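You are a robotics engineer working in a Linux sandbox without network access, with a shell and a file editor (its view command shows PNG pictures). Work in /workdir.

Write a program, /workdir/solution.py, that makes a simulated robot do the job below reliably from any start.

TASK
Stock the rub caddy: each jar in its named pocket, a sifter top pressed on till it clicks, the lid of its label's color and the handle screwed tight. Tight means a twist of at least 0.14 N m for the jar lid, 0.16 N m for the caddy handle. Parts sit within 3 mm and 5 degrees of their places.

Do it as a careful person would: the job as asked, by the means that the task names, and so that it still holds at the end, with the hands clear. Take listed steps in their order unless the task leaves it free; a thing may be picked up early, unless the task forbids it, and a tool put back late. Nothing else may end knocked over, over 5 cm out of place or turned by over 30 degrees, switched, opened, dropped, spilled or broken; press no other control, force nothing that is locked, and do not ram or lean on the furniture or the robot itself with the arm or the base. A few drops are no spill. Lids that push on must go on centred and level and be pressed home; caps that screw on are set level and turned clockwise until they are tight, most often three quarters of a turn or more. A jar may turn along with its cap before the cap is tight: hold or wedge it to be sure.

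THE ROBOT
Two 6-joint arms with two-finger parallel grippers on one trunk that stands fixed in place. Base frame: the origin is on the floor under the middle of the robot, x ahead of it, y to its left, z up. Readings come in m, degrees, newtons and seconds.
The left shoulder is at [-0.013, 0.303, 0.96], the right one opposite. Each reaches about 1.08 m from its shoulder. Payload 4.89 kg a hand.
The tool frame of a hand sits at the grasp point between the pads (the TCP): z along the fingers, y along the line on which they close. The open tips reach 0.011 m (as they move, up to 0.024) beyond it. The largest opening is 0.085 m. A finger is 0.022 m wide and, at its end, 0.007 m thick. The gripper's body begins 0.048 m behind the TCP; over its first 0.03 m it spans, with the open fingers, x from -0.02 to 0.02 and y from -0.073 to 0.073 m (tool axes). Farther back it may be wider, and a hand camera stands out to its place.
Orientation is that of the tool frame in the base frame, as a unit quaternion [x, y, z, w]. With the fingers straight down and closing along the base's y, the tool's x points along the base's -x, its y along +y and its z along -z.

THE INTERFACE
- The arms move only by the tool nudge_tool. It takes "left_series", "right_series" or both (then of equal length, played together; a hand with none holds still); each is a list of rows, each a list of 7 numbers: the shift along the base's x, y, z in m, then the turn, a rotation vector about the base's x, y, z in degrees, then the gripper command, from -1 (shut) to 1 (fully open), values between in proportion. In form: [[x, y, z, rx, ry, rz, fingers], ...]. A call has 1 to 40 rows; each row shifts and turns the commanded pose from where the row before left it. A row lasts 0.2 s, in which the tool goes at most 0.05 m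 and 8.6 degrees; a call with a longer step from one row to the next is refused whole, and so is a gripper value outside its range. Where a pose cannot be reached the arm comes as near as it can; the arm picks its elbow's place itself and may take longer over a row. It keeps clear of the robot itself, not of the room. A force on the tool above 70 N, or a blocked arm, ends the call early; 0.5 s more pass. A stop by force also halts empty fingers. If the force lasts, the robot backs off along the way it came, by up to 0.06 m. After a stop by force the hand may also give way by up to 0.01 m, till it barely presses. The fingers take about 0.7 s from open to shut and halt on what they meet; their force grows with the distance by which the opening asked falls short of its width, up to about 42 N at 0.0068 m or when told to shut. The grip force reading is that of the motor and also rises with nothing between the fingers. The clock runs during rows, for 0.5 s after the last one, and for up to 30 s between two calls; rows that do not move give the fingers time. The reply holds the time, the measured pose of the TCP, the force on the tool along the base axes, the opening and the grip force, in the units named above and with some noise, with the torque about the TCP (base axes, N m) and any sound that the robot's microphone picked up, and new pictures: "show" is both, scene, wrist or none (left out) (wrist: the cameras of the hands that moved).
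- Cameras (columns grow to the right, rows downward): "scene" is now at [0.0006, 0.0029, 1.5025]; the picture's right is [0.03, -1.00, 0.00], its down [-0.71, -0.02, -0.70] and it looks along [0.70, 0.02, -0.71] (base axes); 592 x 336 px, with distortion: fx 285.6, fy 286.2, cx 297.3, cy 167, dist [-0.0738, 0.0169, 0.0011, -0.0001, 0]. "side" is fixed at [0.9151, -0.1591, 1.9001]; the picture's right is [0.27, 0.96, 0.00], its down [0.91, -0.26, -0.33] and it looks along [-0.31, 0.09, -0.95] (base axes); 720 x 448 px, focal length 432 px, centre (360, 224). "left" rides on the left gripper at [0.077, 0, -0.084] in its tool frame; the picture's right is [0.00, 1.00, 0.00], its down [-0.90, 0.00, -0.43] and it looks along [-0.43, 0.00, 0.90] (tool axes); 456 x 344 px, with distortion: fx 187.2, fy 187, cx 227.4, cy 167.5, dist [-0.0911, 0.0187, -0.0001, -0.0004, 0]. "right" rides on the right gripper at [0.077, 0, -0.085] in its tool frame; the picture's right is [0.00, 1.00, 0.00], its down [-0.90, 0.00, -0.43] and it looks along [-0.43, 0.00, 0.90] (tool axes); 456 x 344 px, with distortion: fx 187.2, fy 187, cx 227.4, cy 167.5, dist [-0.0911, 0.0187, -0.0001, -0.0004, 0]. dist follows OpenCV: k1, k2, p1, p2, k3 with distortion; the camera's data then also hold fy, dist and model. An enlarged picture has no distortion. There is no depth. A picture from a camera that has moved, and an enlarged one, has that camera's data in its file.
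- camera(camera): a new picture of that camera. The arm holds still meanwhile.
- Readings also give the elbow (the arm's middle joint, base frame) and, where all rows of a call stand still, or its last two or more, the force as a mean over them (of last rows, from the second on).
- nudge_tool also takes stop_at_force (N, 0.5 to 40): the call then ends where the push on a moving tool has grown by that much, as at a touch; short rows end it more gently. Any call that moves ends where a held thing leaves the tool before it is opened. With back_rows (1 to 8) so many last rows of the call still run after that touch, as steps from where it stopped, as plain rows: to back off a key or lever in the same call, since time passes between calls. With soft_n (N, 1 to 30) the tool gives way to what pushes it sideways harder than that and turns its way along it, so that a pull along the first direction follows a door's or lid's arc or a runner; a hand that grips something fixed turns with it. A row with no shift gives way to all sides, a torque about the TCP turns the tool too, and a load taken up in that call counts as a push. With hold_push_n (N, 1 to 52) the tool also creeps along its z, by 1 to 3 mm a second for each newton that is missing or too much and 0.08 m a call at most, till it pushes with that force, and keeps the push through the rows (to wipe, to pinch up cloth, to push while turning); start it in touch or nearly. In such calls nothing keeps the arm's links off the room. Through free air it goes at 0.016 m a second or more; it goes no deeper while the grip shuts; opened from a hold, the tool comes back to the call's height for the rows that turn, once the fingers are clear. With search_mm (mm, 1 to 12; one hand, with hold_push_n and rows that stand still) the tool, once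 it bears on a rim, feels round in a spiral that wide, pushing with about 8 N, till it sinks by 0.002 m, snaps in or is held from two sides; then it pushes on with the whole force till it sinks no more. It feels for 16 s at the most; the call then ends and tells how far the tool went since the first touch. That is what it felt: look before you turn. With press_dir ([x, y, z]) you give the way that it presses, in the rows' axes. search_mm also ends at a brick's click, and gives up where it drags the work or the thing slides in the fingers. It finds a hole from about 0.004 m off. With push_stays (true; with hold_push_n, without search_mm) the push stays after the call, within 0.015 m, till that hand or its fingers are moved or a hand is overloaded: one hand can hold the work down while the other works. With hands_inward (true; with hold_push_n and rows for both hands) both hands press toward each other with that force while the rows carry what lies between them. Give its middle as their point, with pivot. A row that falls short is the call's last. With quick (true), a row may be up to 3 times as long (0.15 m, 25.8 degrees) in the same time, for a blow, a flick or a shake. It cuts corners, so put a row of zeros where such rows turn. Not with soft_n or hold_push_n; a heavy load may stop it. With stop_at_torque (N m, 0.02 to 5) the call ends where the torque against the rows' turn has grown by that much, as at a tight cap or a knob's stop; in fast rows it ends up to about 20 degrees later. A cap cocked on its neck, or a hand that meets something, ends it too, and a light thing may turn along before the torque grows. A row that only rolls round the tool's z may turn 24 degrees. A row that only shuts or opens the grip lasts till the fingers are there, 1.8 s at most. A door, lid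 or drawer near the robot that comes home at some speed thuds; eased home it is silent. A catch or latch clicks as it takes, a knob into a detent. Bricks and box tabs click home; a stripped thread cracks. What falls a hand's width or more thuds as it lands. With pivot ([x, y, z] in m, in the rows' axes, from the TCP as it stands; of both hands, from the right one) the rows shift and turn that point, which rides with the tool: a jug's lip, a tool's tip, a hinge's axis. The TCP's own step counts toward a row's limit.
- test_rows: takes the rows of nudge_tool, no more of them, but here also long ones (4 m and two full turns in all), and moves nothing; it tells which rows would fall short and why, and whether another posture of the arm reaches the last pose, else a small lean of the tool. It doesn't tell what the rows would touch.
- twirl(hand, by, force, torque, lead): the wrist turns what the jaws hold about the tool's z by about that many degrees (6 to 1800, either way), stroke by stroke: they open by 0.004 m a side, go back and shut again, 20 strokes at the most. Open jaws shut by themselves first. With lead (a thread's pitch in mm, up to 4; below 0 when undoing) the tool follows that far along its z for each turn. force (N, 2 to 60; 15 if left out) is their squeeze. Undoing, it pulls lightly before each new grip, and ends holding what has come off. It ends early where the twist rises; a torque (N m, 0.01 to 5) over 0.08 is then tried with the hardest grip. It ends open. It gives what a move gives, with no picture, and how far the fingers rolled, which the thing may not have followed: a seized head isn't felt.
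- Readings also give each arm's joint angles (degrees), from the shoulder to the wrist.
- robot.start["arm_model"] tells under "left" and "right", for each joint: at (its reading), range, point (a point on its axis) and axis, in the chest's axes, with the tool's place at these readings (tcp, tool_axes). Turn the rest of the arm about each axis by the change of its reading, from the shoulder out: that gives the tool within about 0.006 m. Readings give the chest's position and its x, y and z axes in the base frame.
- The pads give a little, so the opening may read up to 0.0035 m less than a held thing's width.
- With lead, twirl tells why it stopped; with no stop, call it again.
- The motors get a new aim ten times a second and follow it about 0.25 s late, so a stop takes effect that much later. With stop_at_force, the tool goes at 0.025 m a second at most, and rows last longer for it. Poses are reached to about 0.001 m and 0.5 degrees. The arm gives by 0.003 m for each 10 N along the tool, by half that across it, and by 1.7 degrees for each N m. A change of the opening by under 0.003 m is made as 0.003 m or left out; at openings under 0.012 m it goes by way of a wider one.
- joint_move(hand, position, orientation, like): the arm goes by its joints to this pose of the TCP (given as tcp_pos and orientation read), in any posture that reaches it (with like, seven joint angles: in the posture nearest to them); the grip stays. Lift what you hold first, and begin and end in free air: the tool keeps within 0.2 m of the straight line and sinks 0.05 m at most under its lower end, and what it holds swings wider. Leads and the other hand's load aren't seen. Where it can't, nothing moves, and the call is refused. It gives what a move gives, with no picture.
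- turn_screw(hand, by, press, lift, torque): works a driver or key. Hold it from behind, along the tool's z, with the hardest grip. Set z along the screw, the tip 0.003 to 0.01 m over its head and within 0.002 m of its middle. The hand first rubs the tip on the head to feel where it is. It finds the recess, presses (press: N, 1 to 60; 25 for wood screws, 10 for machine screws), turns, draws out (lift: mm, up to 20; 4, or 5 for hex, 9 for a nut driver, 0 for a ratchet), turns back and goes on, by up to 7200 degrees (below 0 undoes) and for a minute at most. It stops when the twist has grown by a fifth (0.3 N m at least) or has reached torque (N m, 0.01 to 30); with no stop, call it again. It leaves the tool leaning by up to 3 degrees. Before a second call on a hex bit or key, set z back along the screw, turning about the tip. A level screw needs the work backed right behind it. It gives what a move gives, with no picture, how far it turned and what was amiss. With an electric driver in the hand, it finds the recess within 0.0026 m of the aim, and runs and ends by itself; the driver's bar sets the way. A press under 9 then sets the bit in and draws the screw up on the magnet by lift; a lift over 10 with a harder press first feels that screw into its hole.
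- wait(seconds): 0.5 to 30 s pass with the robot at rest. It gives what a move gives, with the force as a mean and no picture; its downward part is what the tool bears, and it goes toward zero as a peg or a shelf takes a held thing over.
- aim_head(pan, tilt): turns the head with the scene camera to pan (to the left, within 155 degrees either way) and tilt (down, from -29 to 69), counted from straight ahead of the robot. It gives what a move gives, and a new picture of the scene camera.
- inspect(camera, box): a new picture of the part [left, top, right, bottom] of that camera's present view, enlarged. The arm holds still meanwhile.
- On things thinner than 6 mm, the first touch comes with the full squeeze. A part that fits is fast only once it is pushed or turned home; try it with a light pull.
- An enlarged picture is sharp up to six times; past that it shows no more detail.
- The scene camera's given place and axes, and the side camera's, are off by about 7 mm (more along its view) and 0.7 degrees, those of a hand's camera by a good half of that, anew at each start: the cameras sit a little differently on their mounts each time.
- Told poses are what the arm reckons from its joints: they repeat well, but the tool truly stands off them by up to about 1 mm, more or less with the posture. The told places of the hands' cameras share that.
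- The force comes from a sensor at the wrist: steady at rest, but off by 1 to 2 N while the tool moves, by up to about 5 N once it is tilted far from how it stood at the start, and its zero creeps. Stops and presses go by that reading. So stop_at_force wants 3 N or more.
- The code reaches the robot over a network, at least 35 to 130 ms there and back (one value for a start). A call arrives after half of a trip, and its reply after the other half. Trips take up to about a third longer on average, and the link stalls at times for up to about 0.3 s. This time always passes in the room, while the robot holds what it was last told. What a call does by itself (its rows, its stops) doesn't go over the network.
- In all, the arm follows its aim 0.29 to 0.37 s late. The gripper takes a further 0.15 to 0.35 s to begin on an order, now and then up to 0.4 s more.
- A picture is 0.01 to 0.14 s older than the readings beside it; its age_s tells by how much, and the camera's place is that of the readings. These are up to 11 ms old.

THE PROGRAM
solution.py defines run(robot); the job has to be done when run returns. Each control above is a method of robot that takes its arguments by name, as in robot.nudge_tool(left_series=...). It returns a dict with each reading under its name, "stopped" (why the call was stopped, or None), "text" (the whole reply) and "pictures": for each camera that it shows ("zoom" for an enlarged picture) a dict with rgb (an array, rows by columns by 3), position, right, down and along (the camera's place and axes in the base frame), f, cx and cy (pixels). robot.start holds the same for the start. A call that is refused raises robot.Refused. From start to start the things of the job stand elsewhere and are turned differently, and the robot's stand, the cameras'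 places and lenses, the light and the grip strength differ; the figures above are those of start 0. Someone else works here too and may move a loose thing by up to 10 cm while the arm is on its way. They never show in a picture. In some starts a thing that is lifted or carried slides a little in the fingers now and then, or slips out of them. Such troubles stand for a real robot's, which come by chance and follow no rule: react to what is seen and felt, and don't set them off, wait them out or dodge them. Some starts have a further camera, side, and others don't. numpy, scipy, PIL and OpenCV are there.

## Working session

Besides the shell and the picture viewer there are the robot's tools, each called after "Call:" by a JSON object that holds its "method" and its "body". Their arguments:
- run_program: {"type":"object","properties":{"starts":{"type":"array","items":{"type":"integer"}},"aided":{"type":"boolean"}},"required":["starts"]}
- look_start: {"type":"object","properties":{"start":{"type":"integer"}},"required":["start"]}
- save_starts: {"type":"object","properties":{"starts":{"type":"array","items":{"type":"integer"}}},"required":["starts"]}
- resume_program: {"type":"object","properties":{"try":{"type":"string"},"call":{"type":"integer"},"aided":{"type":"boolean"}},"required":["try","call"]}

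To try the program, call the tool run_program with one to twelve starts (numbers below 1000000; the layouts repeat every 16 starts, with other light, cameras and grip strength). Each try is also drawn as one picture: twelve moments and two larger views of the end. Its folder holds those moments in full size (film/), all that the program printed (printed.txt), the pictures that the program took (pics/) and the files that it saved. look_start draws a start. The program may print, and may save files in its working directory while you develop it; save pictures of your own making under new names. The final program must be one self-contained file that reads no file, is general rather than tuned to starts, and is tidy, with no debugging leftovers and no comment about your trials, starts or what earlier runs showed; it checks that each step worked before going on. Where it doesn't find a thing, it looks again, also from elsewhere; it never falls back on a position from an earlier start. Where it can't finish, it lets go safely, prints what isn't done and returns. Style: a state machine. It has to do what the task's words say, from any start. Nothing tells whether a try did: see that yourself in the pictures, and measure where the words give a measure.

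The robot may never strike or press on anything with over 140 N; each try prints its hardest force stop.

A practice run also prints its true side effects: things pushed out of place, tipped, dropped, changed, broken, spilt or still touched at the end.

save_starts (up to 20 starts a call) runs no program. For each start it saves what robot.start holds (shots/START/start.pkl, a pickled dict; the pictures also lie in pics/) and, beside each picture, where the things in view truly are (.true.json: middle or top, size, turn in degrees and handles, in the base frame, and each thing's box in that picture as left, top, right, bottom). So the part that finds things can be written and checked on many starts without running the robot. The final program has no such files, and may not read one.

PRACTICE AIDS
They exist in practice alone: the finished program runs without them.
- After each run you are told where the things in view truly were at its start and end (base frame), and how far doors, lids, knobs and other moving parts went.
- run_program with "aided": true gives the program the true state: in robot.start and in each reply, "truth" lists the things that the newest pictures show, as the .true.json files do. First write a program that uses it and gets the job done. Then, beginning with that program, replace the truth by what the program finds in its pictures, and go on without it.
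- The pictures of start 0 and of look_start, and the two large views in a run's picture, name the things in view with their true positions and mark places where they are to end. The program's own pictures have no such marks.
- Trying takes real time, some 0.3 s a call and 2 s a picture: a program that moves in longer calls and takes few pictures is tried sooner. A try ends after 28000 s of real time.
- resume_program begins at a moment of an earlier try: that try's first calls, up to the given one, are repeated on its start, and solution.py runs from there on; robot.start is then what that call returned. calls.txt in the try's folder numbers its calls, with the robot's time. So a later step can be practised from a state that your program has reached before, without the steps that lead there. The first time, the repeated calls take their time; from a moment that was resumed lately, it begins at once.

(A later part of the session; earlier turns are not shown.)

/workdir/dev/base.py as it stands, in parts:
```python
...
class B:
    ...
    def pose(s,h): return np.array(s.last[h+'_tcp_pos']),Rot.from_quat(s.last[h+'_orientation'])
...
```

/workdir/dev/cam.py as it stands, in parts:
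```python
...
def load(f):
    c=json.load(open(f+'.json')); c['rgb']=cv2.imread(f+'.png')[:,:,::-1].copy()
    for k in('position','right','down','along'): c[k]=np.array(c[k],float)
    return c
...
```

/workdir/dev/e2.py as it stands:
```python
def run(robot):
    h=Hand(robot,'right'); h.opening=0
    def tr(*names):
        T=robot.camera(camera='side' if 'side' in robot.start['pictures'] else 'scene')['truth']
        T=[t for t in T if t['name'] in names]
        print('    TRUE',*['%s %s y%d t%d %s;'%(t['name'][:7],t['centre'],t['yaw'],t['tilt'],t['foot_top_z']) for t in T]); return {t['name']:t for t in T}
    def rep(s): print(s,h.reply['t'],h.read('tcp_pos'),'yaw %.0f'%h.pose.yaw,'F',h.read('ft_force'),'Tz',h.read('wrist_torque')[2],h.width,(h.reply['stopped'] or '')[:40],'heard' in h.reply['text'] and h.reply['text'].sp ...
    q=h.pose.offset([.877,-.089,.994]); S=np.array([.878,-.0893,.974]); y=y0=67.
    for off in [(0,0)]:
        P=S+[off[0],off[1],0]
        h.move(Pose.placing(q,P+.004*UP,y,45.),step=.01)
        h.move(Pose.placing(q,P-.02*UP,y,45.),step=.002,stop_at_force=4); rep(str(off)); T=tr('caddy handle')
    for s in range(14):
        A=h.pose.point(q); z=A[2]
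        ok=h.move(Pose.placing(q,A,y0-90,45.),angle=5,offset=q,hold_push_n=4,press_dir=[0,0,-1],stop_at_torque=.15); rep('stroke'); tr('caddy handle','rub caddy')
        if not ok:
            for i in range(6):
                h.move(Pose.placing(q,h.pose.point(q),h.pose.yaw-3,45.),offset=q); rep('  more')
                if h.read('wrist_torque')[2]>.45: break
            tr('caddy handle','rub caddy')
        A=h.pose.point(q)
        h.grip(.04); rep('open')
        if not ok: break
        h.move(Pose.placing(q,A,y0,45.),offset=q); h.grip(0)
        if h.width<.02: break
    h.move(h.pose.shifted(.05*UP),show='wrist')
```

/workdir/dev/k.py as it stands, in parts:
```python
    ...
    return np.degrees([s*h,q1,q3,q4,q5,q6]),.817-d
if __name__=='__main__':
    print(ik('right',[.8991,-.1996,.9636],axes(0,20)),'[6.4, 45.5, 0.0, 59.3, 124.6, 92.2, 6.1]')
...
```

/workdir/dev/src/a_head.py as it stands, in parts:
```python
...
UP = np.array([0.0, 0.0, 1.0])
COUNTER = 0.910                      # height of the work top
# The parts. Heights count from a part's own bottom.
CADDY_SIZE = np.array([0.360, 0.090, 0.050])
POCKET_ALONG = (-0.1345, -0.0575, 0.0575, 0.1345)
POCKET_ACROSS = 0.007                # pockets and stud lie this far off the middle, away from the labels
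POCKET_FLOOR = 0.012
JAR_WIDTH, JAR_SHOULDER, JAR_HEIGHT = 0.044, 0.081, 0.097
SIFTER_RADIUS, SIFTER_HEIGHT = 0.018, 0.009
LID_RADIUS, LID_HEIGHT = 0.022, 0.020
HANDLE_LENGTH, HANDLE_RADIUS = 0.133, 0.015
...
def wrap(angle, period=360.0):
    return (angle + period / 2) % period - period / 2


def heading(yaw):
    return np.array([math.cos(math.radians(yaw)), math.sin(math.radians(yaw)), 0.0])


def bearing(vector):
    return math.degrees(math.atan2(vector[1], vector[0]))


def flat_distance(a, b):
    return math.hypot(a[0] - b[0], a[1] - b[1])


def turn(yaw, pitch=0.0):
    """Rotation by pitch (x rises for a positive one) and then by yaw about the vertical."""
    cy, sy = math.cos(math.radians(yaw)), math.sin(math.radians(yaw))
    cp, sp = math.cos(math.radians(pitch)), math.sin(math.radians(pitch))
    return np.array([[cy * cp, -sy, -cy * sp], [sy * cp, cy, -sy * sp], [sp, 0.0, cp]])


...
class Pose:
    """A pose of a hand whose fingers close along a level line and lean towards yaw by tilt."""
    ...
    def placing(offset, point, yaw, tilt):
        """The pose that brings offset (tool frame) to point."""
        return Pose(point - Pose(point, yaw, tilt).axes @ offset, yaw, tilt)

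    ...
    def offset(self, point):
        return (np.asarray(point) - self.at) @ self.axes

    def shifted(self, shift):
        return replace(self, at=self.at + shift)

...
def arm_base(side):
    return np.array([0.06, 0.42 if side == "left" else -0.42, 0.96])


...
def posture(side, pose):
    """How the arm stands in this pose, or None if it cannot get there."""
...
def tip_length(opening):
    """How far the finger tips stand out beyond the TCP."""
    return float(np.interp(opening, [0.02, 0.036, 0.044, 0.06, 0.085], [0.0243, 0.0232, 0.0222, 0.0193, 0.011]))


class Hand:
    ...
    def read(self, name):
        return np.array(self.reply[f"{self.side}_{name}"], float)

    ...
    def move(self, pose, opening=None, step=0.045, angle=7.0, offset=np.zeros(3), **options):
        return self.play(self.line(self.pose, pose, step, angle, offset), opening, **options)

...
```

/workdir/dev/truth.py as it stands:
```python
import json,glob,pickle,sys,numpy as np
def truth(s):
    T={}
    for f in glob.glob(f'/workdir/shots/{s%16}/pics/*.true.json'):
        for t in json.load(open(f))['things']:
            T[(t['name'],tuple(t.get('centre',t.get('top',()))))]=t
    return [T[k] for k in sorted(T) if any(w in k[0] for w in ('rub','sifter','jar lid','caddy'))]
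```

View /workdir/view/m.png

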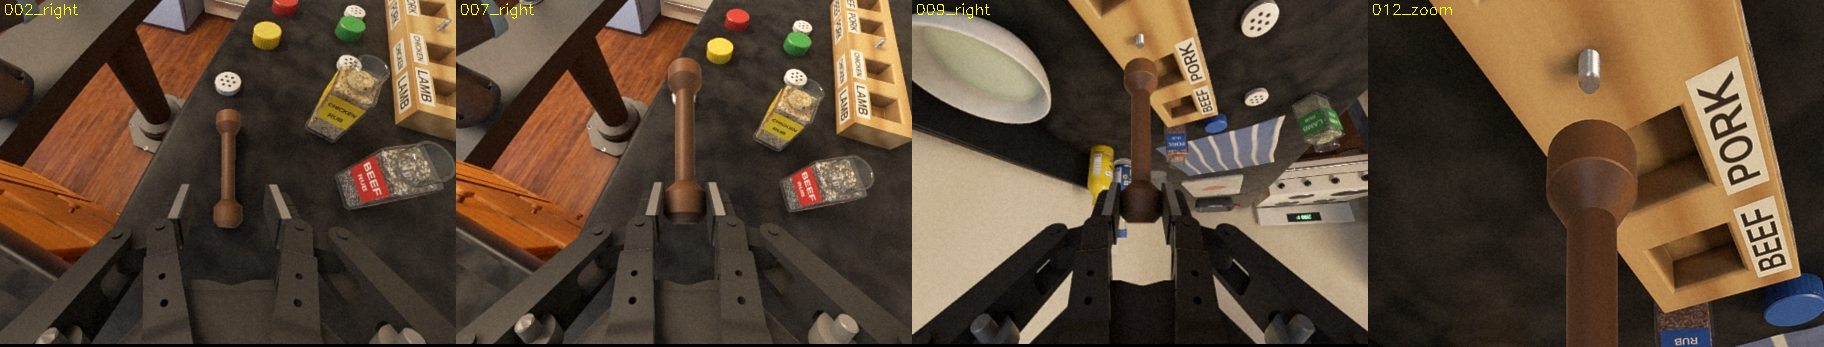

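View /workdir/runs/014_start10/film.png

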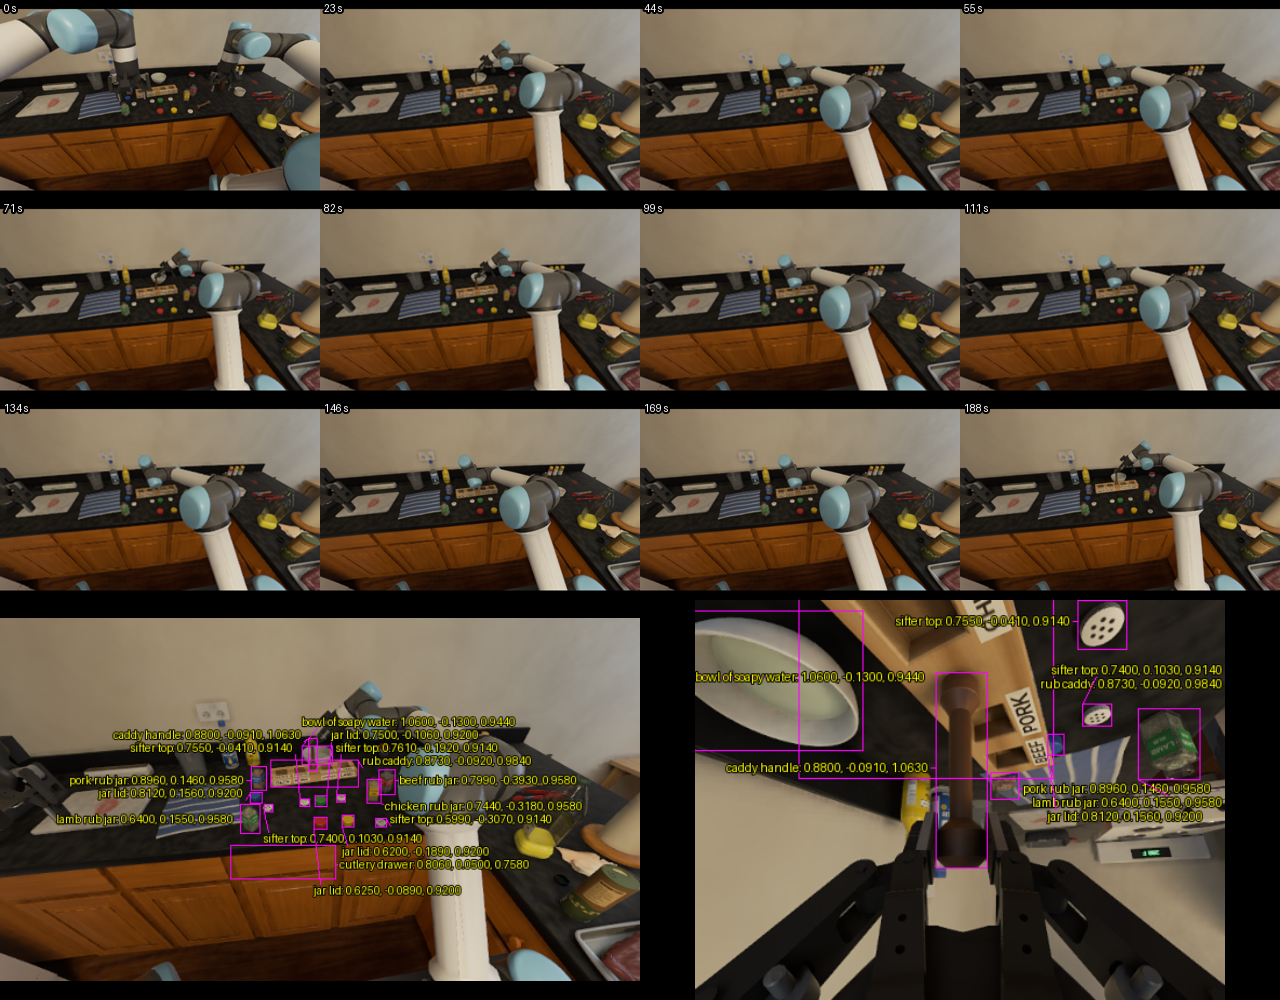

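```bash
cd /workdir && ls runs/014_start10/pics/*.png runs/014_start10/film runs/014_start10 | tail -42 | tr '\n' ' '; python -c "
import json;d=json.load(open('shots/10/pics/000_scene.true.json'))
print([k for k in d]); print([t for t in d['things'] if 'caddy' in t['name']]); print({k:v for k,v in d.items() if k!='things'})"
```

```text
runs/014_start10/pics/013_zoom.png runs/014_start10/pics/016_scene.png runs/014_start10/pics/018_scene.png runs/014_start10/pics/025_scene.png runs/014_start10/pics/032_scene.png runs/014_start10/pics/038_scene.png runs/014_start10/pics/045_scene.png runs/014_start10/pics/052_scene.png runs/014_start10/pics/059_scene.png runs/014_start10/pics/066_scene.png runs/014_start10/pics/072_scene.png runs/014_start10/pics/078_scene.png runs/014_start10/pics/084_scene.png runs/014_start10/pics/090_scene.png runs/014_start10/pics/096_scene.png runs/014_start10/pics/102_scene.png runs/014_start10/pics/106_right.png  runs/014_start10: calls.txt film film.png pics printed.txt solution.py  runs/014_start10/film: 00_0s.png 01_23s.png 02_44s.png 03_55s.png 04_71s.png 05_82s.png 06_99s.png 07_111s.png 08_134s.png 09_146s.png 10_169s.png 11_188s.png ['time_s', 'things']
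[{'name': 'rub caddy', 'centre': [0.871, -0.09, 0.935], 'size': [0.36, 0.09, 0.05], 'yaw': -84.0, 'tilt': 0, 'foot_top_z': [0.91, 0.96], 'box': [251, 140, 329, 166]}, {'name': 'caddy handle', 'centre': [0.648, -0.427, 0.925], 'size': [0.03, 0.03, 0.133], 'yaw': 112.0, 'tilt': 90, 'foot_top_z': [0.91, 0.94], 'box': [362, 169, 389, 185]}]
{'time_s': 0.0}
```

```bash
cd /workdir && tail -4 runs/014_start10/calls.txt; python - <<'E'
s=open('dev/e2.py').read()
a=s.index('    q=h.pose.offset'); b=s.index('    for s in range(14)')
s=s[:a]+'    q=h.pose.offset([.879,-.091,.947]); y0=67.\n'+s[b:].replace("    h.move(h.pose.shifted(.05*UP),show='wrist')","")
open('dev/e2.py','w').write(s)
E
cat dev/src/a_head.py dev/e2.py > solution.py
```

```text
80 181.9 s nudge_tool
81 185.3 s nudge_tool
82 186.6 s nudge_tool
83 187.9 s nudge_tool
```

Call:
{"method": "resume_program", "body": {"try": "014_start10", "call": 82, "aided": true}}

```text
start 10: the program ran to its end; ended at 218 s after 15 calls; force stops 0; side effects: none; picture: runs/015_start10/film.png
truly, at the start (base frame, m): rub caddy middle [0.871, -0.09, 0.935], turned -84.0 degrees; beef rub jar middle [0.799, -0.393, 0.958], turned -60.0 degrees; pork rub jar middle [0.896, 0.146, 0.958], turned 75.0 degrees; chicken rub jar middle [0.744, -0.318, 0.958], turned 82.0 degrees; lamb rub jar middle [0.64, 0.155, 0.958], turned 49.0 degrees; sifter top middle [0.74, 0.103, 0.914], turned -132.0 degrees; jar lid middle [0.625, -0.089, 0.92], turned -85.0 degrees; sifter top middle [0.755, -0.041, 0.914], turned 32.0 degrees; jar lid middle [0.812, 0.156, 0.92], turned 71.0 degrees; sifter top middle [0.599, -0.307, 0.914], turned -53.0 degrees; jar lid middle [0.62, -0.189, 0.92], turned 105.0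 degrees; sifter top middle [0.761, -0.192, 0.914], turned -86.0 degrees; jar lid middle [0.75, -0.106, 0.92], turned 95.0 degrees; caddy handle middle [0.648, -0.427, 0.925], turned 112.0 degrees
truly, at the end (base frame, m): rub caddy middle [0.872, -0.092, 0.935], turned -86.0 degrees; beef rub jar middle [0.799, -0.393, 0.958], turned -60.0 degrees; pork rub jar middle [0.896, 0.146, 0.958], turned 75.0 degrees; chicken rub jar middle [0.744, -0.318, 0.958], turned 82.0 degrees; lamb rub jar middle [0.64, 0.155, 0.958], turned 49.0 degrees; sifter top middle [0.74, 0.103, 0.914], turned -132.0 degrees; jar lid middle [0.625, -0.089, 0.92], turned -85.0 degrees; sifter top middle [0.755, -0.041, 0.914], turned 32.0 degrees; jar lid middle [0.812, 0.156, 0.92], turned 71.0 degrees; sifter top middle [0.599, -0.307, 0.914], turned -53.0 degrees; jar lid middle [0.62, -0.189, 0.92], turned 105.0 degrees; sifter top middle [0.761, -0.192, 0.914], turned -86.0 degrees; jar lid middle [0.75, -0.106, 0.92], turned 95.0 degrees; caddy handle middle [0.879, -0.091, 1.013], turned 176.0 degrees; bowl of soapy water middle [1.06, -0.13, 0.944], turned 0.0 degrees; cutlery drawer middle [0.806, 0.05, 0.758], slid to 0.0 (shut 0.0, open 0.425)
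truly, parts that move: cutlery drawer slides from 0 (shut) to 425 (open) mm: 0 at the start, 0 to 0 on the way, 0 at the end
stroke 191.6 [ 0.8683 -0.0868  1.0709] yaw -23 F [-2.3 -2.2  4. ] Tz 0.01 0.0297  False
    TRUE rub cad [0.872, -0.092, 0.935] y-85 t0 [0.91, 0.96]; caddy h [0.879, -0.091, 1.013] y-22 t0 [0.947, 1.08];
open 193.7 [ 0.8682 -0.0869  1.0709] yaw -23 F [-2.1  0.3  0.1] Tz 0.03 0.0405  False
stroke 203.2 [ 0.8688 -0.0868  1.0693] yaw -23 F [-1.1 -1.9  4.1] Tz 0.06 0.0297  False
    TRUE rub cad [0.872, -0.092, 0.935] y-86 t0 [0.91, 0.96]; caddy h [0.879, -0.091, 1.013] y-112 t0 [0.946, 1.079];
open 205.0 [ 0.8688 -0.0869  1.0693] yaw -23 F [-1.9  0.1  0.6] Tz 0.05 0.0405  False
stroke 215.1 [ 0.8688 -0.0874  1.0677] yaw -21 F [-2.  -0.9  0.9] Tz -0.13 0.0292 stopped in row 18 (right hand): the torq False
    TRUE rub cad [0.872, -0.092, 0.935] y-86 t0 [0.91, 0.96]; caddy h [0.879, -0.091, 1.013] y176 t0 [0.946, 1.079];
  more 216.2 [ 0.8689 -0.0872  1.0677] yaw -23 F [-1.9 -0.3  0.6] Tz 0.51 0.0292  False
    TRUE rub cad [0.872, -0.092, 0.935] y-86 t0 [0.91, 0.96]; caddy h [0.879, -0.091, 1.013] y176 t0 [0.946, 1.079];
open 217.9 [ 0.8689 -0.0871  1.0677] yaw -23 F [-1.9  0.2  0.2] Tz 0.03 0.04  False
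```

```bash
cd /workdir && cut -c1-150 runs/015_start10/printed.txt | head -50
```

```text
stroke 191.6 [ 0.8683 -0.0868  1.0709] yaw -23 F [-2.3 -2.2  4. ] Tz 0.01 0.0297  False
    TRUE rub cad [0.872, -0.092, 0.935] y-85 t0 [0.91, 0.96]; caddy h [0.879, -0.091, 1.013] y-22 t0 [0.947, 1.08];
open 193.7 [ 0.8682 -0.0869  1.0709] yaw -23 F [-2.1  0.3  0.1] Tz 0.03 0.0405  False
stroke 203.2 [ 0.8688 -0.0868  1.0693] yaw -23 F [-1.1 -1.9  4.1] Tz 0.06 0.0297  False
    TRUE rub cad [0.872, -0.092, 0.935] y-86 t0 [0.91, 0.96]; caddy h [0.879, -0.091, 1.013] y-112 t0 [0.946, 1.079];
open 205.0 [ 0.8688 -0.0869  1.0693] yaw -23 F [-1.9  0.1  0.6] Tz 0.05 0.0405  False
stroke 215.1 [ 0.8688 -0.0874  1.0677] yaw -21 F [-2.  -0.9  0.9] Tz -0.13 0.0292 stopped in row 18 (right hand): the torq False
    TRUE rub cad [0.872, -0.092, 0.935] y-86 t0 [0.91, 0.96]; caddy h [0.879, -0.091, 1.013] y176 t0 [0.946, 1.079];
  more 216.2 [ 0.8689 -0.0872  1.0677] yaw -23 F [-1.9 -0.3  0.6] Tz 0.51 0.0292  False
    TRUE rub cad [0.872, -0.092, 0.935] y-86 t0 [0.91, 0.96]; caddy h [0.879, -0.091, 1.013] y176 t0 [0.946, 1.079];
open 217.9 [ 0.8689 -0.0871  1.0677] yaw -23 F [-1.9  0.2  0.2] Tz 0.03 0.04  False
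```

```bash
cd /workdir && python - <<'E'
s=open('dev/e2.py').read()
a=s.index('    q=h.pose.offset')
s=s[:a]+'''    q=h.pose.offset([.877,-.089,.994]); S=np.array([.878,-.0893,.974]); y=y0=67.
    for off in [(8,0),(6,0),(0,5),(-4,0),(0,-3.5),(3,0),(0,3),(-2.5,0),(0,-2.5),(2,0),(0,2),(-1.5,0),(0,-1.5),(0,0)]:
        P=S+[off[0]/1e3,off[1]/1e3,0]
        h.move(Pose.placing(q,P+.004*UP,y,45.),step=.01)
        h.move(Pose.placing(q,P-.027*UP,y,45.),step=.003,stop_at_force=4); rep(str(off)); T=tr('caddy handle','rub caddy')
        h.move(Pose.placing(q,P+.004*UP,y,45.),step=.01); 
        if T['caddy handle']['foot_top_z'][0]<.958: rep('up'); tr('caddy handle','rub caddy')
'''
open('dev/e2.py','w').write(s)
E
cat dev/src/a_head.py dev/e2.py > solution.py
```

```text
(no output)
```

Call:
{"method": "resume_program", "body": {"try": "013_start10", "call": 9, "aided": true}}

```text
start 10: the program ran to its end; ended at 91 s after 58 calls; force stops 0; side effects: rub handle is still touched; picture: runs/016_start10/film.png
truly, at the start (base frame, m): rub caddy middle [0.871, -0.09, 0.935], turned -84.0 degrees; beef rub jar middle [0.799, -0.393, 0.958], turned -60.0 degrees; pork rub jar middle [0.896, 0.146, 0.958], turned 75.0 degrees; chicken rub jar middle [0.744, -0.318, 0.958], turned 82.0 degrees; lamb rub jar middle [0.64, 0.155, 0.958], turned 49.0 degrees; sifter top middle [0.74, 0.103, 0.914], turned -132.0 degrees; jar lid middle [0.625, -0.089, 0.92], turned -85.0 degrees; sifter top middle [0.755, -0.041, 0.914], turned 32.0 degrees; jar lid middle [0.812, 0.156, 0.92], turned 71.0 degrees; sifter top middle [0.599, -0.307, 0.914], turned -53.0 degrees; jar lid middle [0.62, -0.189, 0.92], turned 105.0 degrees; sifter top middle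 [0.761, -0.192, 0.914], turned -86.0 degrees; jar lid middle [0.75, -0.106, 0.92], turned 95.0 degrees; caddy handle middle [0.648, -0.427, 0.925], turned 112.0 degrees
truly, at the end (base frame, m): rub caddy middle [0.871, -0.09, 0.935], turned -84.0 degrees; beef rub jar middle [0.799, -0.393, 0.958], turned -60.0 degrees; pork rub jar middle [0.896, 0.146, 0.958], turned 75.0 degrees; chicken rub jar middle [0.744, -0.318, 0.958], turned 82.0 degrees; lamb rub jar middle [0.64, 0.155, 0.958], turned 49.0 degrees; sifter top middle [0.74, 0.103, 0.914], turned -132.0 degrees; jar lid middle [0.625, -0.089, 0.92], turned -85.0 degrees; sifter top middle [0.755, -0.041, 0.914], turned 32.0 degrees; jar lid middle [0.812, 0.156, 0.92], turned 71.0 degrees; sifter top middle [0.599, -0.307, 0.914], turned -53.0 degrees; jar lid middle [0.62, -0.189, 0.92], turned 105.0 degrees; sifter top middle [0.761, -0.192, 0.914], turned -86.0 degrees; jar lid middle [0.75, -0.106, 0.92], turned 95.0 degrees; caddy handle middle [0.878, -0.09, 1.045], turned -107.0 degrees; bowl of soapy water middle [1.06, -0.13, 0.944], turned 0.0 degrees; cutlery drawer middle [0.806, 0.05, 0.758], slid to 0.0 (shut 0.0, open 0.425)
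truly, parts that move: cutlery drawer slides from 0 (shut) to 425 (open) mm: 0 at the start, 0 to 0 on the way, 0 at the end
 in row 9 (right hand): the force False
    TRUE rub cad [0.871, -0.09, 0.935] y-84 t0 [0.91, 0.96]; caddy h [0.881, -0.09, 1.026] y-113 t0 [0.96, 1.093];
(0, 3) 55.0 [ 0.8736 -0.098   1.0885] yaw 67 F [-0.2 -2.1  5.1] Tz 0.03 0.0299 stopped in row 9 (right hand): the force False
    TRUE rub cad [0.871, -0.09, 0.935] y-84 t0 [0.91, 0.96]; caddy h [0.878, -0.087, 1.026] y-112 t0 [0.96, 1.093];
(-2.5, 0) 59.7 [ 0.8716 -0.1007  1.0886] yaw 67 F [-0.5 -2.1  5.2] Tz 0.04 0.0299 stopped in row 9 (right hand): the force False
    TRUE rub cad [0.871, -0.09, 0.935] y-84 t0 [0.91, 0.96]; caddy h [0.876, -0.09, 1.027] y-113 t1 [0.96, 1.093];
(0, -2.5) 64.4 [ 0.8733 -0.1034  1.0885] yaw 67 F [-0.3 -2.4  4.9] Tz 0.07 0.0299 stopped in row 9 (right hand): the force False
    TRUE rub cad [0.871, -0.09, 0.935] y-84 t0 [0.91, 0.96]; caddy h [0.878, -0.093, 1.027] y-113 t1 [0.96, 1.093];
(2, 0) 69.0 [ 0.8767 -0.1003  1.0887] yaw 67 F [-0.5 -2.   5. ] Tz 0.04 0.0299 stopped in row 9 (right hand): the force False
    TRUE rub cad [0.871, -0.09, 0.935] y-84 t0 [0.91, 0.96]; caddy h [0.881, -0.09, 1.026] y-112 t1 [0.96, 1.093];
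(0, 2) 74.1 [ 0.8742 -0.099   1.0798] yaw 67 F [-0.7 -1.9  4.2] Tz 0.0 0.0297 stopped in row 11 (right hand): the forc False
    TRUE rub cad [0.871, -0.089, 0.935] y-84 t0 [0.91, 0.96]; caddy h [0.878, -0.089, 1.018] y-108 t0 [0.951, 1.084];
up 75.6 [ 0.8737 -0.0989  1.1068] yaw 67 F [-0.8 -2.   2.9] Tz -0.02 0.0297  False
    TRUE rub cad [0.871, -0.09, 0.935] y-84 t0 [0.91, 0.96]; caddy h [0.878, -0.089, 1.045] y-108 t0 [0.978, 1.111];
(-1.5, 0) 79.1 [ 0.8721 -0.1005  1.0889] yaw 67 F [-0.5 -2.   5.3] Tz 0.02 0.0297 stopped in row 9 (right hand): the force False
    TRUE rub cad [0.871, -0.09, 0.935] y-84 t0 [0.91, 0.96]; caddy h [0.876, -0.09, 1.026] y-108 t0 [0.96, 1.093];
(0, -1.5) 83.7 [ 0.8737 -0.1026  1.0887] yaw 67 F [-0.6 -2.2  4.8] Tz 0.05 0.0297 stopped in row 9 (right hand): the force False
    TRUE rub cad [0.871, -0.09, 0.935] y-84 t0 [0.91, 0.96]; caddy h [0.878, -0.093, 1.027] y-107 t0 [0.96, 1.093];
(0, 0) 89.0 [ 0.8736 -0.1004  1.0797] yaw 67 F [-0.5 -2.2  4.5] Tz 0.03 0.0297 stopped in row 11 (right hand): the forc False
    TRUE rub cad [0.871, -0.091, 0.935] y-84 t0 [0.91, 0.96]; caddy h [0.878, -0.09, 1.018] y-107 t0 [0.951, 1.084];
up 90.4 [ 0.8739 -0.1004  1.1068] yaw 67 F [-0.5 -2.3  3. ] Tz 0.03 0.0297  False
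    TRUE rub cad [0.871, -0.09, 0.935] y-84 t0 [0.91, 0.96]; caddy h [0.877, -0.09, 1.045] y-107 t0 [0.978, 1.111];
```

```bash
cd /workdir && cut -c1-150 runs/016_start10/printed.txt | head -14
```

```text
(8, 0) 27.1 [ 0.882  -0.1013  1.0888] yaw 67 F [ 0.2 -1.9  4.8] Tz 0.07 0.0299 stopped in row 9 (right hand): the force False
    TRUE rub cad [0.871, -0.09, 0.935] y-84 t0 [0.91, 0.96]; caddy h [0.887, -0.09, 1.026] y-113 t0 [0.96, 1.093];
(6, 0) 31.7 [ 0.8801 -0.1006  1.0887] yaw 67 F [-0.6 -2.1  5.4] Tz 0.05 0.0299 stopped in row 9 (right hand): the force False
    TRUE rub cad [0.871, -0.09, 0.935] y-84 t0 [0.91, 0.96]; caddy h [0.884, -0.089, 1.026] y-112 t0 [0.96, 1.093];
(0, 5) 36.4 [ 0.8735 -0.0959  1.0888] yaw 67 F [-0.3 -2.1  5.1] Tz 0.06 0.0299 stopped in row 9 (right hand): the force False
    TRUE rub cad [0.871, -0.09, 0.935] y-84 t0 [0.91, 0.96]; caddy h [0.878, -0.085, 1.026] y-113 t0 [0.96, 1.093];
(-4, 0) 41.0 [ 0.8698 -0.1006  1.0888] yaw 67 F [-0.6 -2.1  4.9] Tz 0.02 0.0299 stopped in row 9 (right hand): the force False
    TRUE rub cad [0.871, -0.09, 0.935] y-84 t0 [0.91, 0.96]; caddy h [0.874, -0.09, 1.026] y-113 t0 [0.96, 1.093];
(0, -3.5) 45.8 [ 0.8738 -0.104   1.0886] yaw 67 F [-0.4 -1.9  4.7] Tz 0.03 0.0299 stopped in row 9 (right hand): the force False
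    TRUE rub cad [0.871, -0.09, 0.935] y-84 t0 [0.91, 0.96]; caddy h [0.878, -0.093, 1.027] y-113 t0 [0.96, 1.093];
(3, 0) 50.3 [ 0.877  -0.1007  1.0886] yaw 67 F [-0.2 -2.   5.4] Tz 0.06 0.0299 stopped in row 9 (right hand): the force False
    TRUE rub cad [0.871, -0.09, 0.935] y-84 t0 [0.91, 0.96]; caddy h [0.881, -0.09, 1.026] y-113 t0 [0.96, 1.093];
(0, 3) 55.0 [ 0.8736 -0.098   1.0885] yaw 67 F [-0.2 -2.1  5.1] Tz 0.03 0.0299 stopped in row 9 (right hand): the force False
    TRUE rub cad [0.871, -0.09, 0.935] y-84 t0 [0.91, 0.96]; caddy h [0.878, -0.087, 1.026] y-112 t0 [0.96, 1.093];
```

```bash
cd /workdir/dev/src && python - <<'E'
s=open('a_head.py').read()
s=s.replace("CADDY_SIZE = np.array([0.360, 0.090, 0.050])","CADDY_SIZE = np.array([0.360, 0.090, 0.036])")
open('a_head.py','w').write(s)
E
cat > b_world.py <<'E'

# ---------------------------------------------------------------------------------------------- the things

# Solids as (round, half length, half width, bottom, top), for keeping clear of them.
SOLIDS = {
    "caddy": [(False, CADDY_SIZE[0] / 2, CADDY_SIZE[1] / 2, 0.0, CADDY_SIZE[2])],
    "jar": [(False, JAR_WIDTH / 2, JAR_WIDTH / 2, 0.0, JAR_SHOULDER), (True, 0.018, 0.018, 0.0, JAR_HEIGHT)],
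    "sifter": [(True, SIFTER_RADIUS, SIFTER_RADIUS, 0.0, SIFTER_HEIGHT)],
    "lid": [(True, LID_RADIUS, LID_RADIUS, 0.0, LID_HEIGHT)],
    "handle": [(True, 0.015, 0.015, 0.0, 0.024), (True, 0.008, 0.008, 0.0, 0.133), (True, 0.015, 0.015, 0.108, 0.133)],
}
# Where each part's bottom ends, above the counter.
SEAT_HEIGHT = {"jar": POCKET_FLOOR, "sifter": 0.102, "lid": 0.095, "handle": CADDY_SIZE[2]}
KNOB = 0.1195                        # the middle of the handle's knob, from its foot


@dataclass(eq=False)
class Thing:
    """A part: the middle of its bottom, and its turn. With a pitch of 90 it lies with its bottom towards yaw."""
    kind: str
    at: np.ndarray
    yaw: float = 0.0
    pitch: float = 0.0
    colour: str = ""
    score: float = 0.0

    @property
    def axes(self):
        return turn(self.yaw, self.pitch)

    @property
    def length(self):
        return max(solid[4] for solid in SOLIDS[self.kind])

    @property
    def radius(self):
        return max(solid[1] for solid in SOLIDS[self.kind])

    @property
    def middle(self):
        return self.point([0.0, 0.0, self.length / 2])

    @property
    def upright(self):
        return abs(self.pitch) < 30.0

    def point(self, offset):
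        return self.at + np.asarray(offset) @ self.axes.T

    def gap(self, points):
        """The distance of each point from the thing, below 0 inside it."""
        local = (points - self.at) @ self.axes
        gaps = []
        for is_round, half_x, half_y, bottom, top in SOLIDS[self.kind]:
            sides = ([np.hypot(local[..., 0], local[..., 1]) - half_x] if is_round
                     else [abs(local[..., 0]) - half_x, abs(local[..., 1]) - half_y])
            sides = np.array(sides + [abs(local[..., 2] - (bottom + top) / 2) - (top - bottom) / 2])
            gaps.append(np.linalg.norm(np.maximum(sides, 0), axis=0) + np.minimum(sides.max(axis=0), 0))
        return np.min(gaps, axis=0)

    def spine(self):
        return self.point(np.outer(np.linspace(0, self.length, 7), UP))


def seat_of(caddy, kind, pocket):
    """The part as it is to end."""
    along = 0.0 if kind == "handle" else POCKET_ALONG[pocket]
    return Thing(kind, caddy.point([along, POCKET_ACROSS, SEAT_HEIGHT[kind]]), caddy.yaw)


@dataclass(frozen=True)
class Grip:
    """How a part sits in the fingers: its bottom in the tool frame, and the tool's tilt at which it is upright."""
    offset: np.ndarray
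    lean: float
    width: float

    def pose(self, point, yaw, pitch=0.0):
        return Pose.placing(self.offset, point, yaw, self.lean + pitch)


def grasp(thing, yaw, tilt, spot):
    """The pose and grip that take the thing by its body, or the handle by its "knob" or "shaft"."""
    pitch = thing.pitch if abs(wrap(yaw - thing.yaw)) < 90 else -thing.pitch
    width = {"knob": 2 * HANDLE_RADIUS, "shaft": 0.0155}.get(spot, 2 * thing.radius)
    if thing.kind == "jar" and thing.upright:
        pose = Pose(thing.point([0.0, 0.0, 0.076]), yaw, tilt)
    else:
        held_at = {"knob": KNOB, "shaft": 0.068}.get(spot, 0.066 if thing.kind == "jar" else thing.length / 2)
        centre = thing.point([0.0, 0.0, held_at])
        lying = abs(abs(pitch) - 90) < 30
        lowest = centre[2] - 0.013 if lying else centre[2] - thing.length / 2 + (0.006 if thing.kind == "lid" else 0.002)
        edge = math.copysign(0.011 if lying else 0.008, tilt) if tilt else 0.0
        height = max(lowest, COUNTER + 0.002) + (0.011 - abs(edge)) * abs(math.sin(math.radians(tilt)))
        pose = Pose.placing(np.array([edge, 0.0, tip_length(width)]), np.array([*centre[:2], height]), yaw, tilt)
    return pose, Grip(pose.offset(thing.at), wrap(tilt - pitch), width)


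def hand_outline(opening):
    """Points on the hand's surface in the tool frame, and which of them belong to the pads."""
    tip, half = tip_length(opening), opening / 2
    pads = [(x, side * (half + thick), tip - back) for side in (-1, 1) for x in (-0.011, 0.0, 0.011)
            for back, thick in ((0.0, 0.0), (0.0, 0.007), (0.012, 0.008), (0.025, 0.011), (0.037, 0.015))]
    body = [(x, side * y, z) for side in (-1, 1) for x in (-0.02, 0.0, 0.02)
            for y, z in ((half + 0.030, tip - 0.050), (half + 0.015, tip - 0.046), (0.012, -0.048), (0.0, -0.048))]
    body += [(x, y, z) for x in (-0.012, 0.012) for y in (-0.065, 0.065) for z in (-0.065, -0.09)]
    body += [(*(0.038 * heading(angle)[:2]), z) for angle in range(0, 360, 30) for z in (-0.075, -0.11, -0.15)]
    body += list(itertools.product((0.045, 0.065, 0.083, 0.101), (-0.018, 0.0, 0.018), (-0.12, -0.086)))
    body += list(itertools.product((-0.053,), (-0.02, 0.02), (-0.125, -0.083)))
    return np.array(pads + body), np.arange(len(pads) + len(body)) < len(pads)


def clearance(side, pose, opening, obstacles, target=None):
    """The least gap between the arm and the counter or the obstacles; -1 if the pose is out of reach."""
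    stance = posture(side, pose)
    if stance is None:
        return -1.0
    outline, is_pad = hand_outline(opening)
    points = np.vstack([pose.point(outline), stance.links])
    girth = np.r_[np.zeros(len(outline)), np.full(len(stance.links), 0.055)]
    is_body = np.r_[~is_pad, np.ones(len(stance.links), bool)]
    least = (points[:, 2] - girth - COUNTER)[is_body].min()
    if points[:, 2].min() < COUNTER + 0.001:
        return -1.0
    for thing in obstacles:
        if flat_distance(thing.at, pose.at) < 0.45:
            least = min(least, (thing.gap(points) - girth).min())
    if target is not None:
        least = min(least, (target.gap(points) - girth)[is_body].min())
    return float(least)


# ---------------------------------------------------------------------------------------------- planning

SIDES = ("left", "right")
TILTS = (20.0, 0.0, 30.0, 37.0, 45.0)
TAKING_ROOM, LEAVING_ROOM = 0.013, 0.007     # how much wider than the part the fingers stand


@dataclass
class Plan:
    """One carry: how the part is taken, and how the hand stands where it is put."""
    side: str
    spot: str
    pick: Pose
    grip: Grip
    goal: Thing
    yaw: float
    cost: float
    seats: bool = True


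def tightness(gap):
    """A cost that grows as a gap shrinks."""
    return math.inf if gap < 0.0015 else max(0.0, 0.012 - gap) * 100


def off_heading(side, pose):
    return abs(wrap(pose.yaw - bearing(pose.at - arm_base(side))))


def best_pick(side, thing, tilt, spot, obstacles, lean=None):
    """The cheapest (cost, pose, grip) that takes the thing with this tilt, and with this lean if one is asked."""
    if abs(abs(thing.pitch) - 90) < 30:
        yaws = thing.yaw + np.array([0.0, 180.0])
    else:
        yaws = thing.yaw + np.arange(0.0, 360.0, 90.0 if thing.kind == "jar" else 12.0)
    best = (math.inf, None, None)
    for yaw in yaws:
        pose, grip = grasp(thing, yaw, tilt, spot)
        if lean is not None and abs(wrap(grip.lean - lean)) > 15:
            continue
        cost = off_heading(side, pose) / 150
        if cost < best[0] and posture(side, pose.shifted(0.035 * UP)):
            cost += tightness(clearance(side, pose, grip.width + TAKING_ROOM, obstacles, thing))
            if cost < best[0]:
                best = (cost, pose, grip)
    return best


def stroke_range(side, grip, goal, yaw, obstacles):
    """The yaws round this one through which the hand can turn a seated cap or handle."""
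    def free(angle):
        return (clearance(side, grip.pose(goal.at, angle), grip.width + LEAVING_ROOM, obstacles) > 0.002
                and posture(side, grip.pose(goal.at + 0.008 * UP, angle)).slack > 0.005
                if posture(side, grip.pose(goal.at + 0.008 * UP, angle)) else False)
    low = high = yaw
    while yaw - low < 100 and free(low - 5):
        low -= 5
    while high - yaw < 100 and free(high + 5):
        high += 5
    return low, high


def best_put(side, grip, goal, obstacles, seats):
    """The cheapest (cost, yaw) with which the hand brings the held part to goal."""
    if not seats:
        yaws = np.arange(0.0, 360.0, 30.0) if goal.upright else [goal.yaw]
    elif goal.kind == "jar":
        yaws = goal.yaw + np.arange(0.0, 360.0, 90.0)
    else:
        yaws = goal.yaw + np.array([side + swing for side in (90.0, 270.0) for swing in (0, -12, 12, -24, 24, -36, 36)])
    best = (math.inf, None)
    for yaw in yaws:
        pose = grip.pose(goal.at, yaw, goal.pitch)
        above = posture(side, pose.shifted((0.032 if goal.kind != "sifter" else 0.02) * UP))
        cost = off_heading(side, pose) / 150 + (abs(wrap(yaw - goal.yaw - 90, 180)) / 100 if seats else 0.0)
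        if above is None or cost >= best[0]:
            continue
        cost += max(0.0, 0.02 - above.slack) * 30 + tightness(clearance(side, pose, grip.width + LEAVING_ROOM, obstacles))
        if cost < best[0]:
            best = (cost, yaw)
    if seats and best[1] is not None and goal.kind in ("lid", "handle"):
        low, high = stroke_range(side, grip, goal, best[1], obstacles)
        best = (best[0] + (40 / (high - low) if high - low >= 45 else math.inf), best[1])
    return best


def plan_seating(thing, goal, obstacles):
    """The cheapest single carry that seats the thing, or None."""
    best = None
    lying = abs(abs(thing.pitch) - 90) < 30
    if not lying and not thing.upright:
        return None
    spot = "knob" if thing.kind == "handle" else "body"
    for side, lean in itertools.product(SIDES, (45.0, 37.0) if lying else TILTS):
        tilt = lean - 90 if lying else lean
        cost, pick, grip = best_pick(side, thing, tilt, spot, obstacles, lean)
        cost += abs(lean - (45 if lying else 20)) / 60
        if cost < (best.cost if best else math.inf):
            more, yaw = best_put(side, grip, goal, obstacles, True)
            if cost + more < (best.cost if best else math.inf):
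                best = Plan(side, spot, pick, grip, goal, yaw, cost + more)
    return best


def plan_shifting(thing, spots, obstacles, usable):
    """A carry to the best free spot of the counter at which usable(thing there) holds, or None."""
    spot = "shaft" if thing.kind == "handle" else "body"
    lying = abs(abs(thing.pitch) - 90) < 30
    tilts = TILTS + (-20.0, -30.0) if thing.upright or thing.kind == "handle" else (-45.0,)
    picks = [(side, tilt, *best_pick(side, thing, tilt, spot, obstacles)) for side in SIDES for tilt in tilts]
    picks = sorted((pick for pick in picks if pick[3]), key=lambda pick: pick[2] + abs(pick[1]) / 60)[:4]
    for place, (side, tilt, cost, pick, grip) in itertools.product(spots, picks):
        for goal in resting(thing, place, side, tilt - grip.lean, lying):
            if min(other.gap(goal.spine()).min() for other in obstacles) < thing.radius + 0.03:
                continue
            more, yaw = best_put(side, grip, goal, obstacles, False)
            if more < 1.2 and usable(replace(goal, yaw=yaw)):
                return Plan(side, spot, pick, grip, replace(goal, yaw=yaw), yaw, cost + more, seats=False)
    return None


def resting(thing, place, side, pitch, lying):
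    """Ways to leave the thing at place: the handle lying, any other part a quarter turn nearer to upright."""
    ahead = bearing(place - arm_base(side))
    if thing.kind == "handle":
        pitch, yaws = math.copysign(90.0, wrap(pitch)), ahead + np.array([0.0, 45, -45, 90, -90, 135, -135])
    elif thing.upright or lying:
        return [replace(thing, at=place, pitch=0.0)]
    else:
        pitch, yaws = -90.0, [ahead]
    return [replace(thing, at=place + thing.radius * UP - turn(yaw, pitch)[:, 2] * thing.length / 2, yaw=yaw, pitch=pitch)
            for yaw in yaws]

E
cd /workdir && cat > dev/t_plan.py <<'E'
import sys,time; sys.path[:0]=['dev']
exec(open('dev/src/a_head.py').read()+open('dev/src/b_world.py').read())
from truth import truth
def things(T):
    out=[]
    for t in T:
        n=t['name']; c=np.array(t['centre'],float); b=np.array([c[0],c[1],COUNTER])
        if n=='rub caddy': out.insert(0,Thing('caddy',b,t['yaw']))
        elif 'rub jar' in n: out.append(Thing('jar',b,t['yaw'],colour=n.split()[0]))
        elif n=='jar lid': out.append(Thing('lid',b))
        elif n=='sifter top': out.append(Thing('sifter',b))
        elif n=='caddy handle': out.append(Thing('handle',c+.0665*heading(t['yaw']),t['yaw'],90.))
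    return out
if __name__=='__main__':
  for s in range(16):
    t0=time.time(); A=things(truth(s)); caddy=A[0]; loose=A[1:]; placed=[]; o=[]
    full=[seat_of(caddy,k,p) for k in('jar','lid') for p in range(4)]
    def f(p): return '%s%d:%.1f'%(p.side[0],p.grip.lean,p.cost) if p else 'NONE'
    for th in [t for t in loose if t.kind=='jar']:
        g=seat_of(caddy,'jar',['beef','pork','chicken','lamb'].index(th.colour)); loose.remove(th)
        o.append(f(plan_seating(th,g,[caddy]+loose+placed))); placed.append(g)
    for k in('sifter','lid'):
        o.append('|')
        for th in [t for t in loose if t.kind==k]:
            loose.remove(th)
            o.append(','.join(f(plan_seating(th,seat_of(caddy,k,p),[caddy]+loose+[x for x in full if x.kind=='jar' or k=='lid' and flat_distance(x.at,seat_of(caddy,k,p).at)>.01])) for p in (0,3)))
    o.append('| '+f(plan_seating(loose[0],seat_of(caddy,'handle',0),[caddy]+full)))
    print(s,'%.1fs'%(time.time()-t0),*o)
E
python dev/t_plan.py
```

```text
0 4.9s r30:0.6 r20:0.2 r45:0.8 r20:0.6 | l20:1.0,r20:0.9 l20:1.1,r20:0.9 r30:1.3,r20:1.0 NONE,NONE | l30:1.1,r20:0.8 l30:1.1,r20:0.8 l30:1.1,r20:0.8 l30:1.2,r20:0.8 | r45:1.1
1 5.4s l20:0.1 l20:0.3 l20:1.0 l20:0.5 | l20:0.9,l20:1.1 l20:0.9,l20:1.1 l20:0.9,l20:1.1 l0:1.4,l0:1.6 | l0:1.1,l0:1.2 l20:0.7,l20:0.9 l20:0.7,l20:0.9 l20:0.9,l20:1.1 | NONE
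2 5.5s l20:0.2 r20:0.4 r20:0.7 r20:0.7 | l20:1.0,r20:0.9 l20:1.0,r20:1.0 r30:1.2,r20:1.0 r30:2.3,r20:2.1 | l20:0.8,r20:0.8 l20:0.8,r20:0.8 l20:0.8,r20:0.8 l20:0.8,r30:1.0 | NONE
3 5.4s r20:0.3 r30:0.4 l20:0.5 r45:0.6 | r20:0.9,l20:1.1 r20:0.9,l20:1.0 r20:0.9,l20:1.1 r20:0.9,r37:1.3 | r20:0.8,l30:1.1 r20:0.8,l30:1.1 r20:0.9,l30:1.1 r20:0.9,l30:1.1 | l45:1.5
4 5.4s r20:0.2 r20:0.4 l20:0.8 r20:0.7 | r20:1.1,l20:1.0 r20:0.9,l20:1.0 r20:0.9,l20:1.0 r45:1.6,l20:1.2 | r20:0.8,l30:1.1 r20:0.8,l30:1.1 r20:0.8,r37:1.3 r20:0.8,l30:1.1 | NONE
5 7.1s r30:0.5 r20:0.3 r20:0.6 l20:0.6 | l20:1.0,r20:1.0 r30:1.2,r20:1.0 r20:1.7,r20:1.3 l20:1.0,l37:1.4 | l20:0.9,r20:0.8 l30:1.0,r20:0.8 l20:0.8,r20:0.8 l20:0.9,r20:0.8 | r45:1.4
6 3.4s l37:0.6 r30:0.4 r20:0.7 l45:0.5 | l37:1.3,r20:1.0 l37:1.4,r20:1.4 l37:1.3,r20:1.1 l37:1.3,r20:1.0 | l45:1.4,r30:1.1 l45:1.4,r30:1.1 l45:1.4,r30:1.1 NONE,r30:1.1 | NONE
7 6.8s r0:0.7 r20:0.3 r20:0.7 r20:0.8 | r20:1.2,r20:1.1 r20:1.2,r20:1.1 r20:1.2,r20:1.1 r20:1.2,r20:1.0 | r20:1.3,r20:1.2 r20:1.0,r20:0.8 r20:1.0,r20:0.9 r20:1.0,r20:0.8 | r45:0.9
8 6.1s l20:0.4 l20:0.2 l20:1.4 l20:0.8 | l20:1.2,l20:1.4 l20:0.9,l20:1.1 l20:0.9,l20:1.1 l20:0.9,l20:1.1 | l20:0.7,l20:0.9 l20:1.1,l20:1.2 l20:0.7,l20:0.9 l20:0.7,l20:0.9 | l45:1.2
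9 6.4s l20:0.4 l20:0.7 l0:0.9 l20:0.6 | l20:1.1,l20:0.9 l20:1.1,l20:1.0 l20:1.1,l20:0.9 l20:1.1,l20:1.0 | l20:1.2,l20:1.1 l20:0.9,l20:0.8 l20:0.9,l20:0.7 l20:0.9,l20:0.7 | NONE
10 5.8s r20:0.3 r20:0.2 r20:0.4 l45:0.7 | r20:1.1,r20:0.9 l20:1.0,r20:0.9 r20:1.1,r20:0.9 l20:1.1,r20:0.9 | l20:0.9,r20:0.7 l20:1.0,r20:0.7 l20:0.9,r20:0.7 l20:1.0,r20:0.7 | r45:0.8
11 4.3s r20:0.1 r20:0.2 r45:0.6 r20:0.5 | r20:0.9,r30:1.2 r20:0.9,r30:1.2 r30:1.1,r30:1.2 r30:1.1,r30:1.2 | r20:0.8,r30:1.2 r20:0.8,r30:1.2 r20:0.7,r30:1.2 r20:0.8,r30:1.2 | r45:1.2
12 5.0s r20:0.1 r20:0.2 r45:0.8 r20:0.6 | r20:0.9,r30:1.2 r20:0.9,l30:1.2 r20:0.9,l30:1.2 r20:0.9,r30:1.2 | r20:0.7,r30:1.2 r20:0.8,r30:1.2 r20:0.7,r30:1.2 r20:0.7,r30:1.2 | r45:0.8
13 6.4s r20:0.4 r20:0.2 r20:0.6 r20:0.6 | r20:1.0,r20:0.9 r20:0.9,r20:0.8 r20:1.0,r20:0.9 r30:1.1,r30:1.0 | r20:0.8,r20:0.7 r20:0.9,r20:0.7 r20:0.8,r20:0.7 r20:0.9,r20:0.7 | r45:0.9
14 4.9s r20:0.3 r30:0.9 r20:0.7 r20:0.7 | r20:1.4,r20:1.2 r20:1.1,r20:0.9 r20:1.1,r20:0.9 r20:1.1,r20:0.9 | r20:0.9,r20:0.7 r20:0.9,r20:0.7 r20:0.9,r20:0.7 r20:0.9,r20:0.7 | r45:1.4
15 3.5s l30:0.6 r30:0.4 r45:0.5 r45:0.5 | l20:1.1,r30:1.0 l20:1.1,r30:1.0 l20:1.1,r30:1.0 r37:1.3,r30:1.0 | l20:1.1,r30:1.0 l20:1.1,r30:1.0 l20:1.1,r30:1.0 r37:1.4,r30:1.0 | r45:0.9
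```

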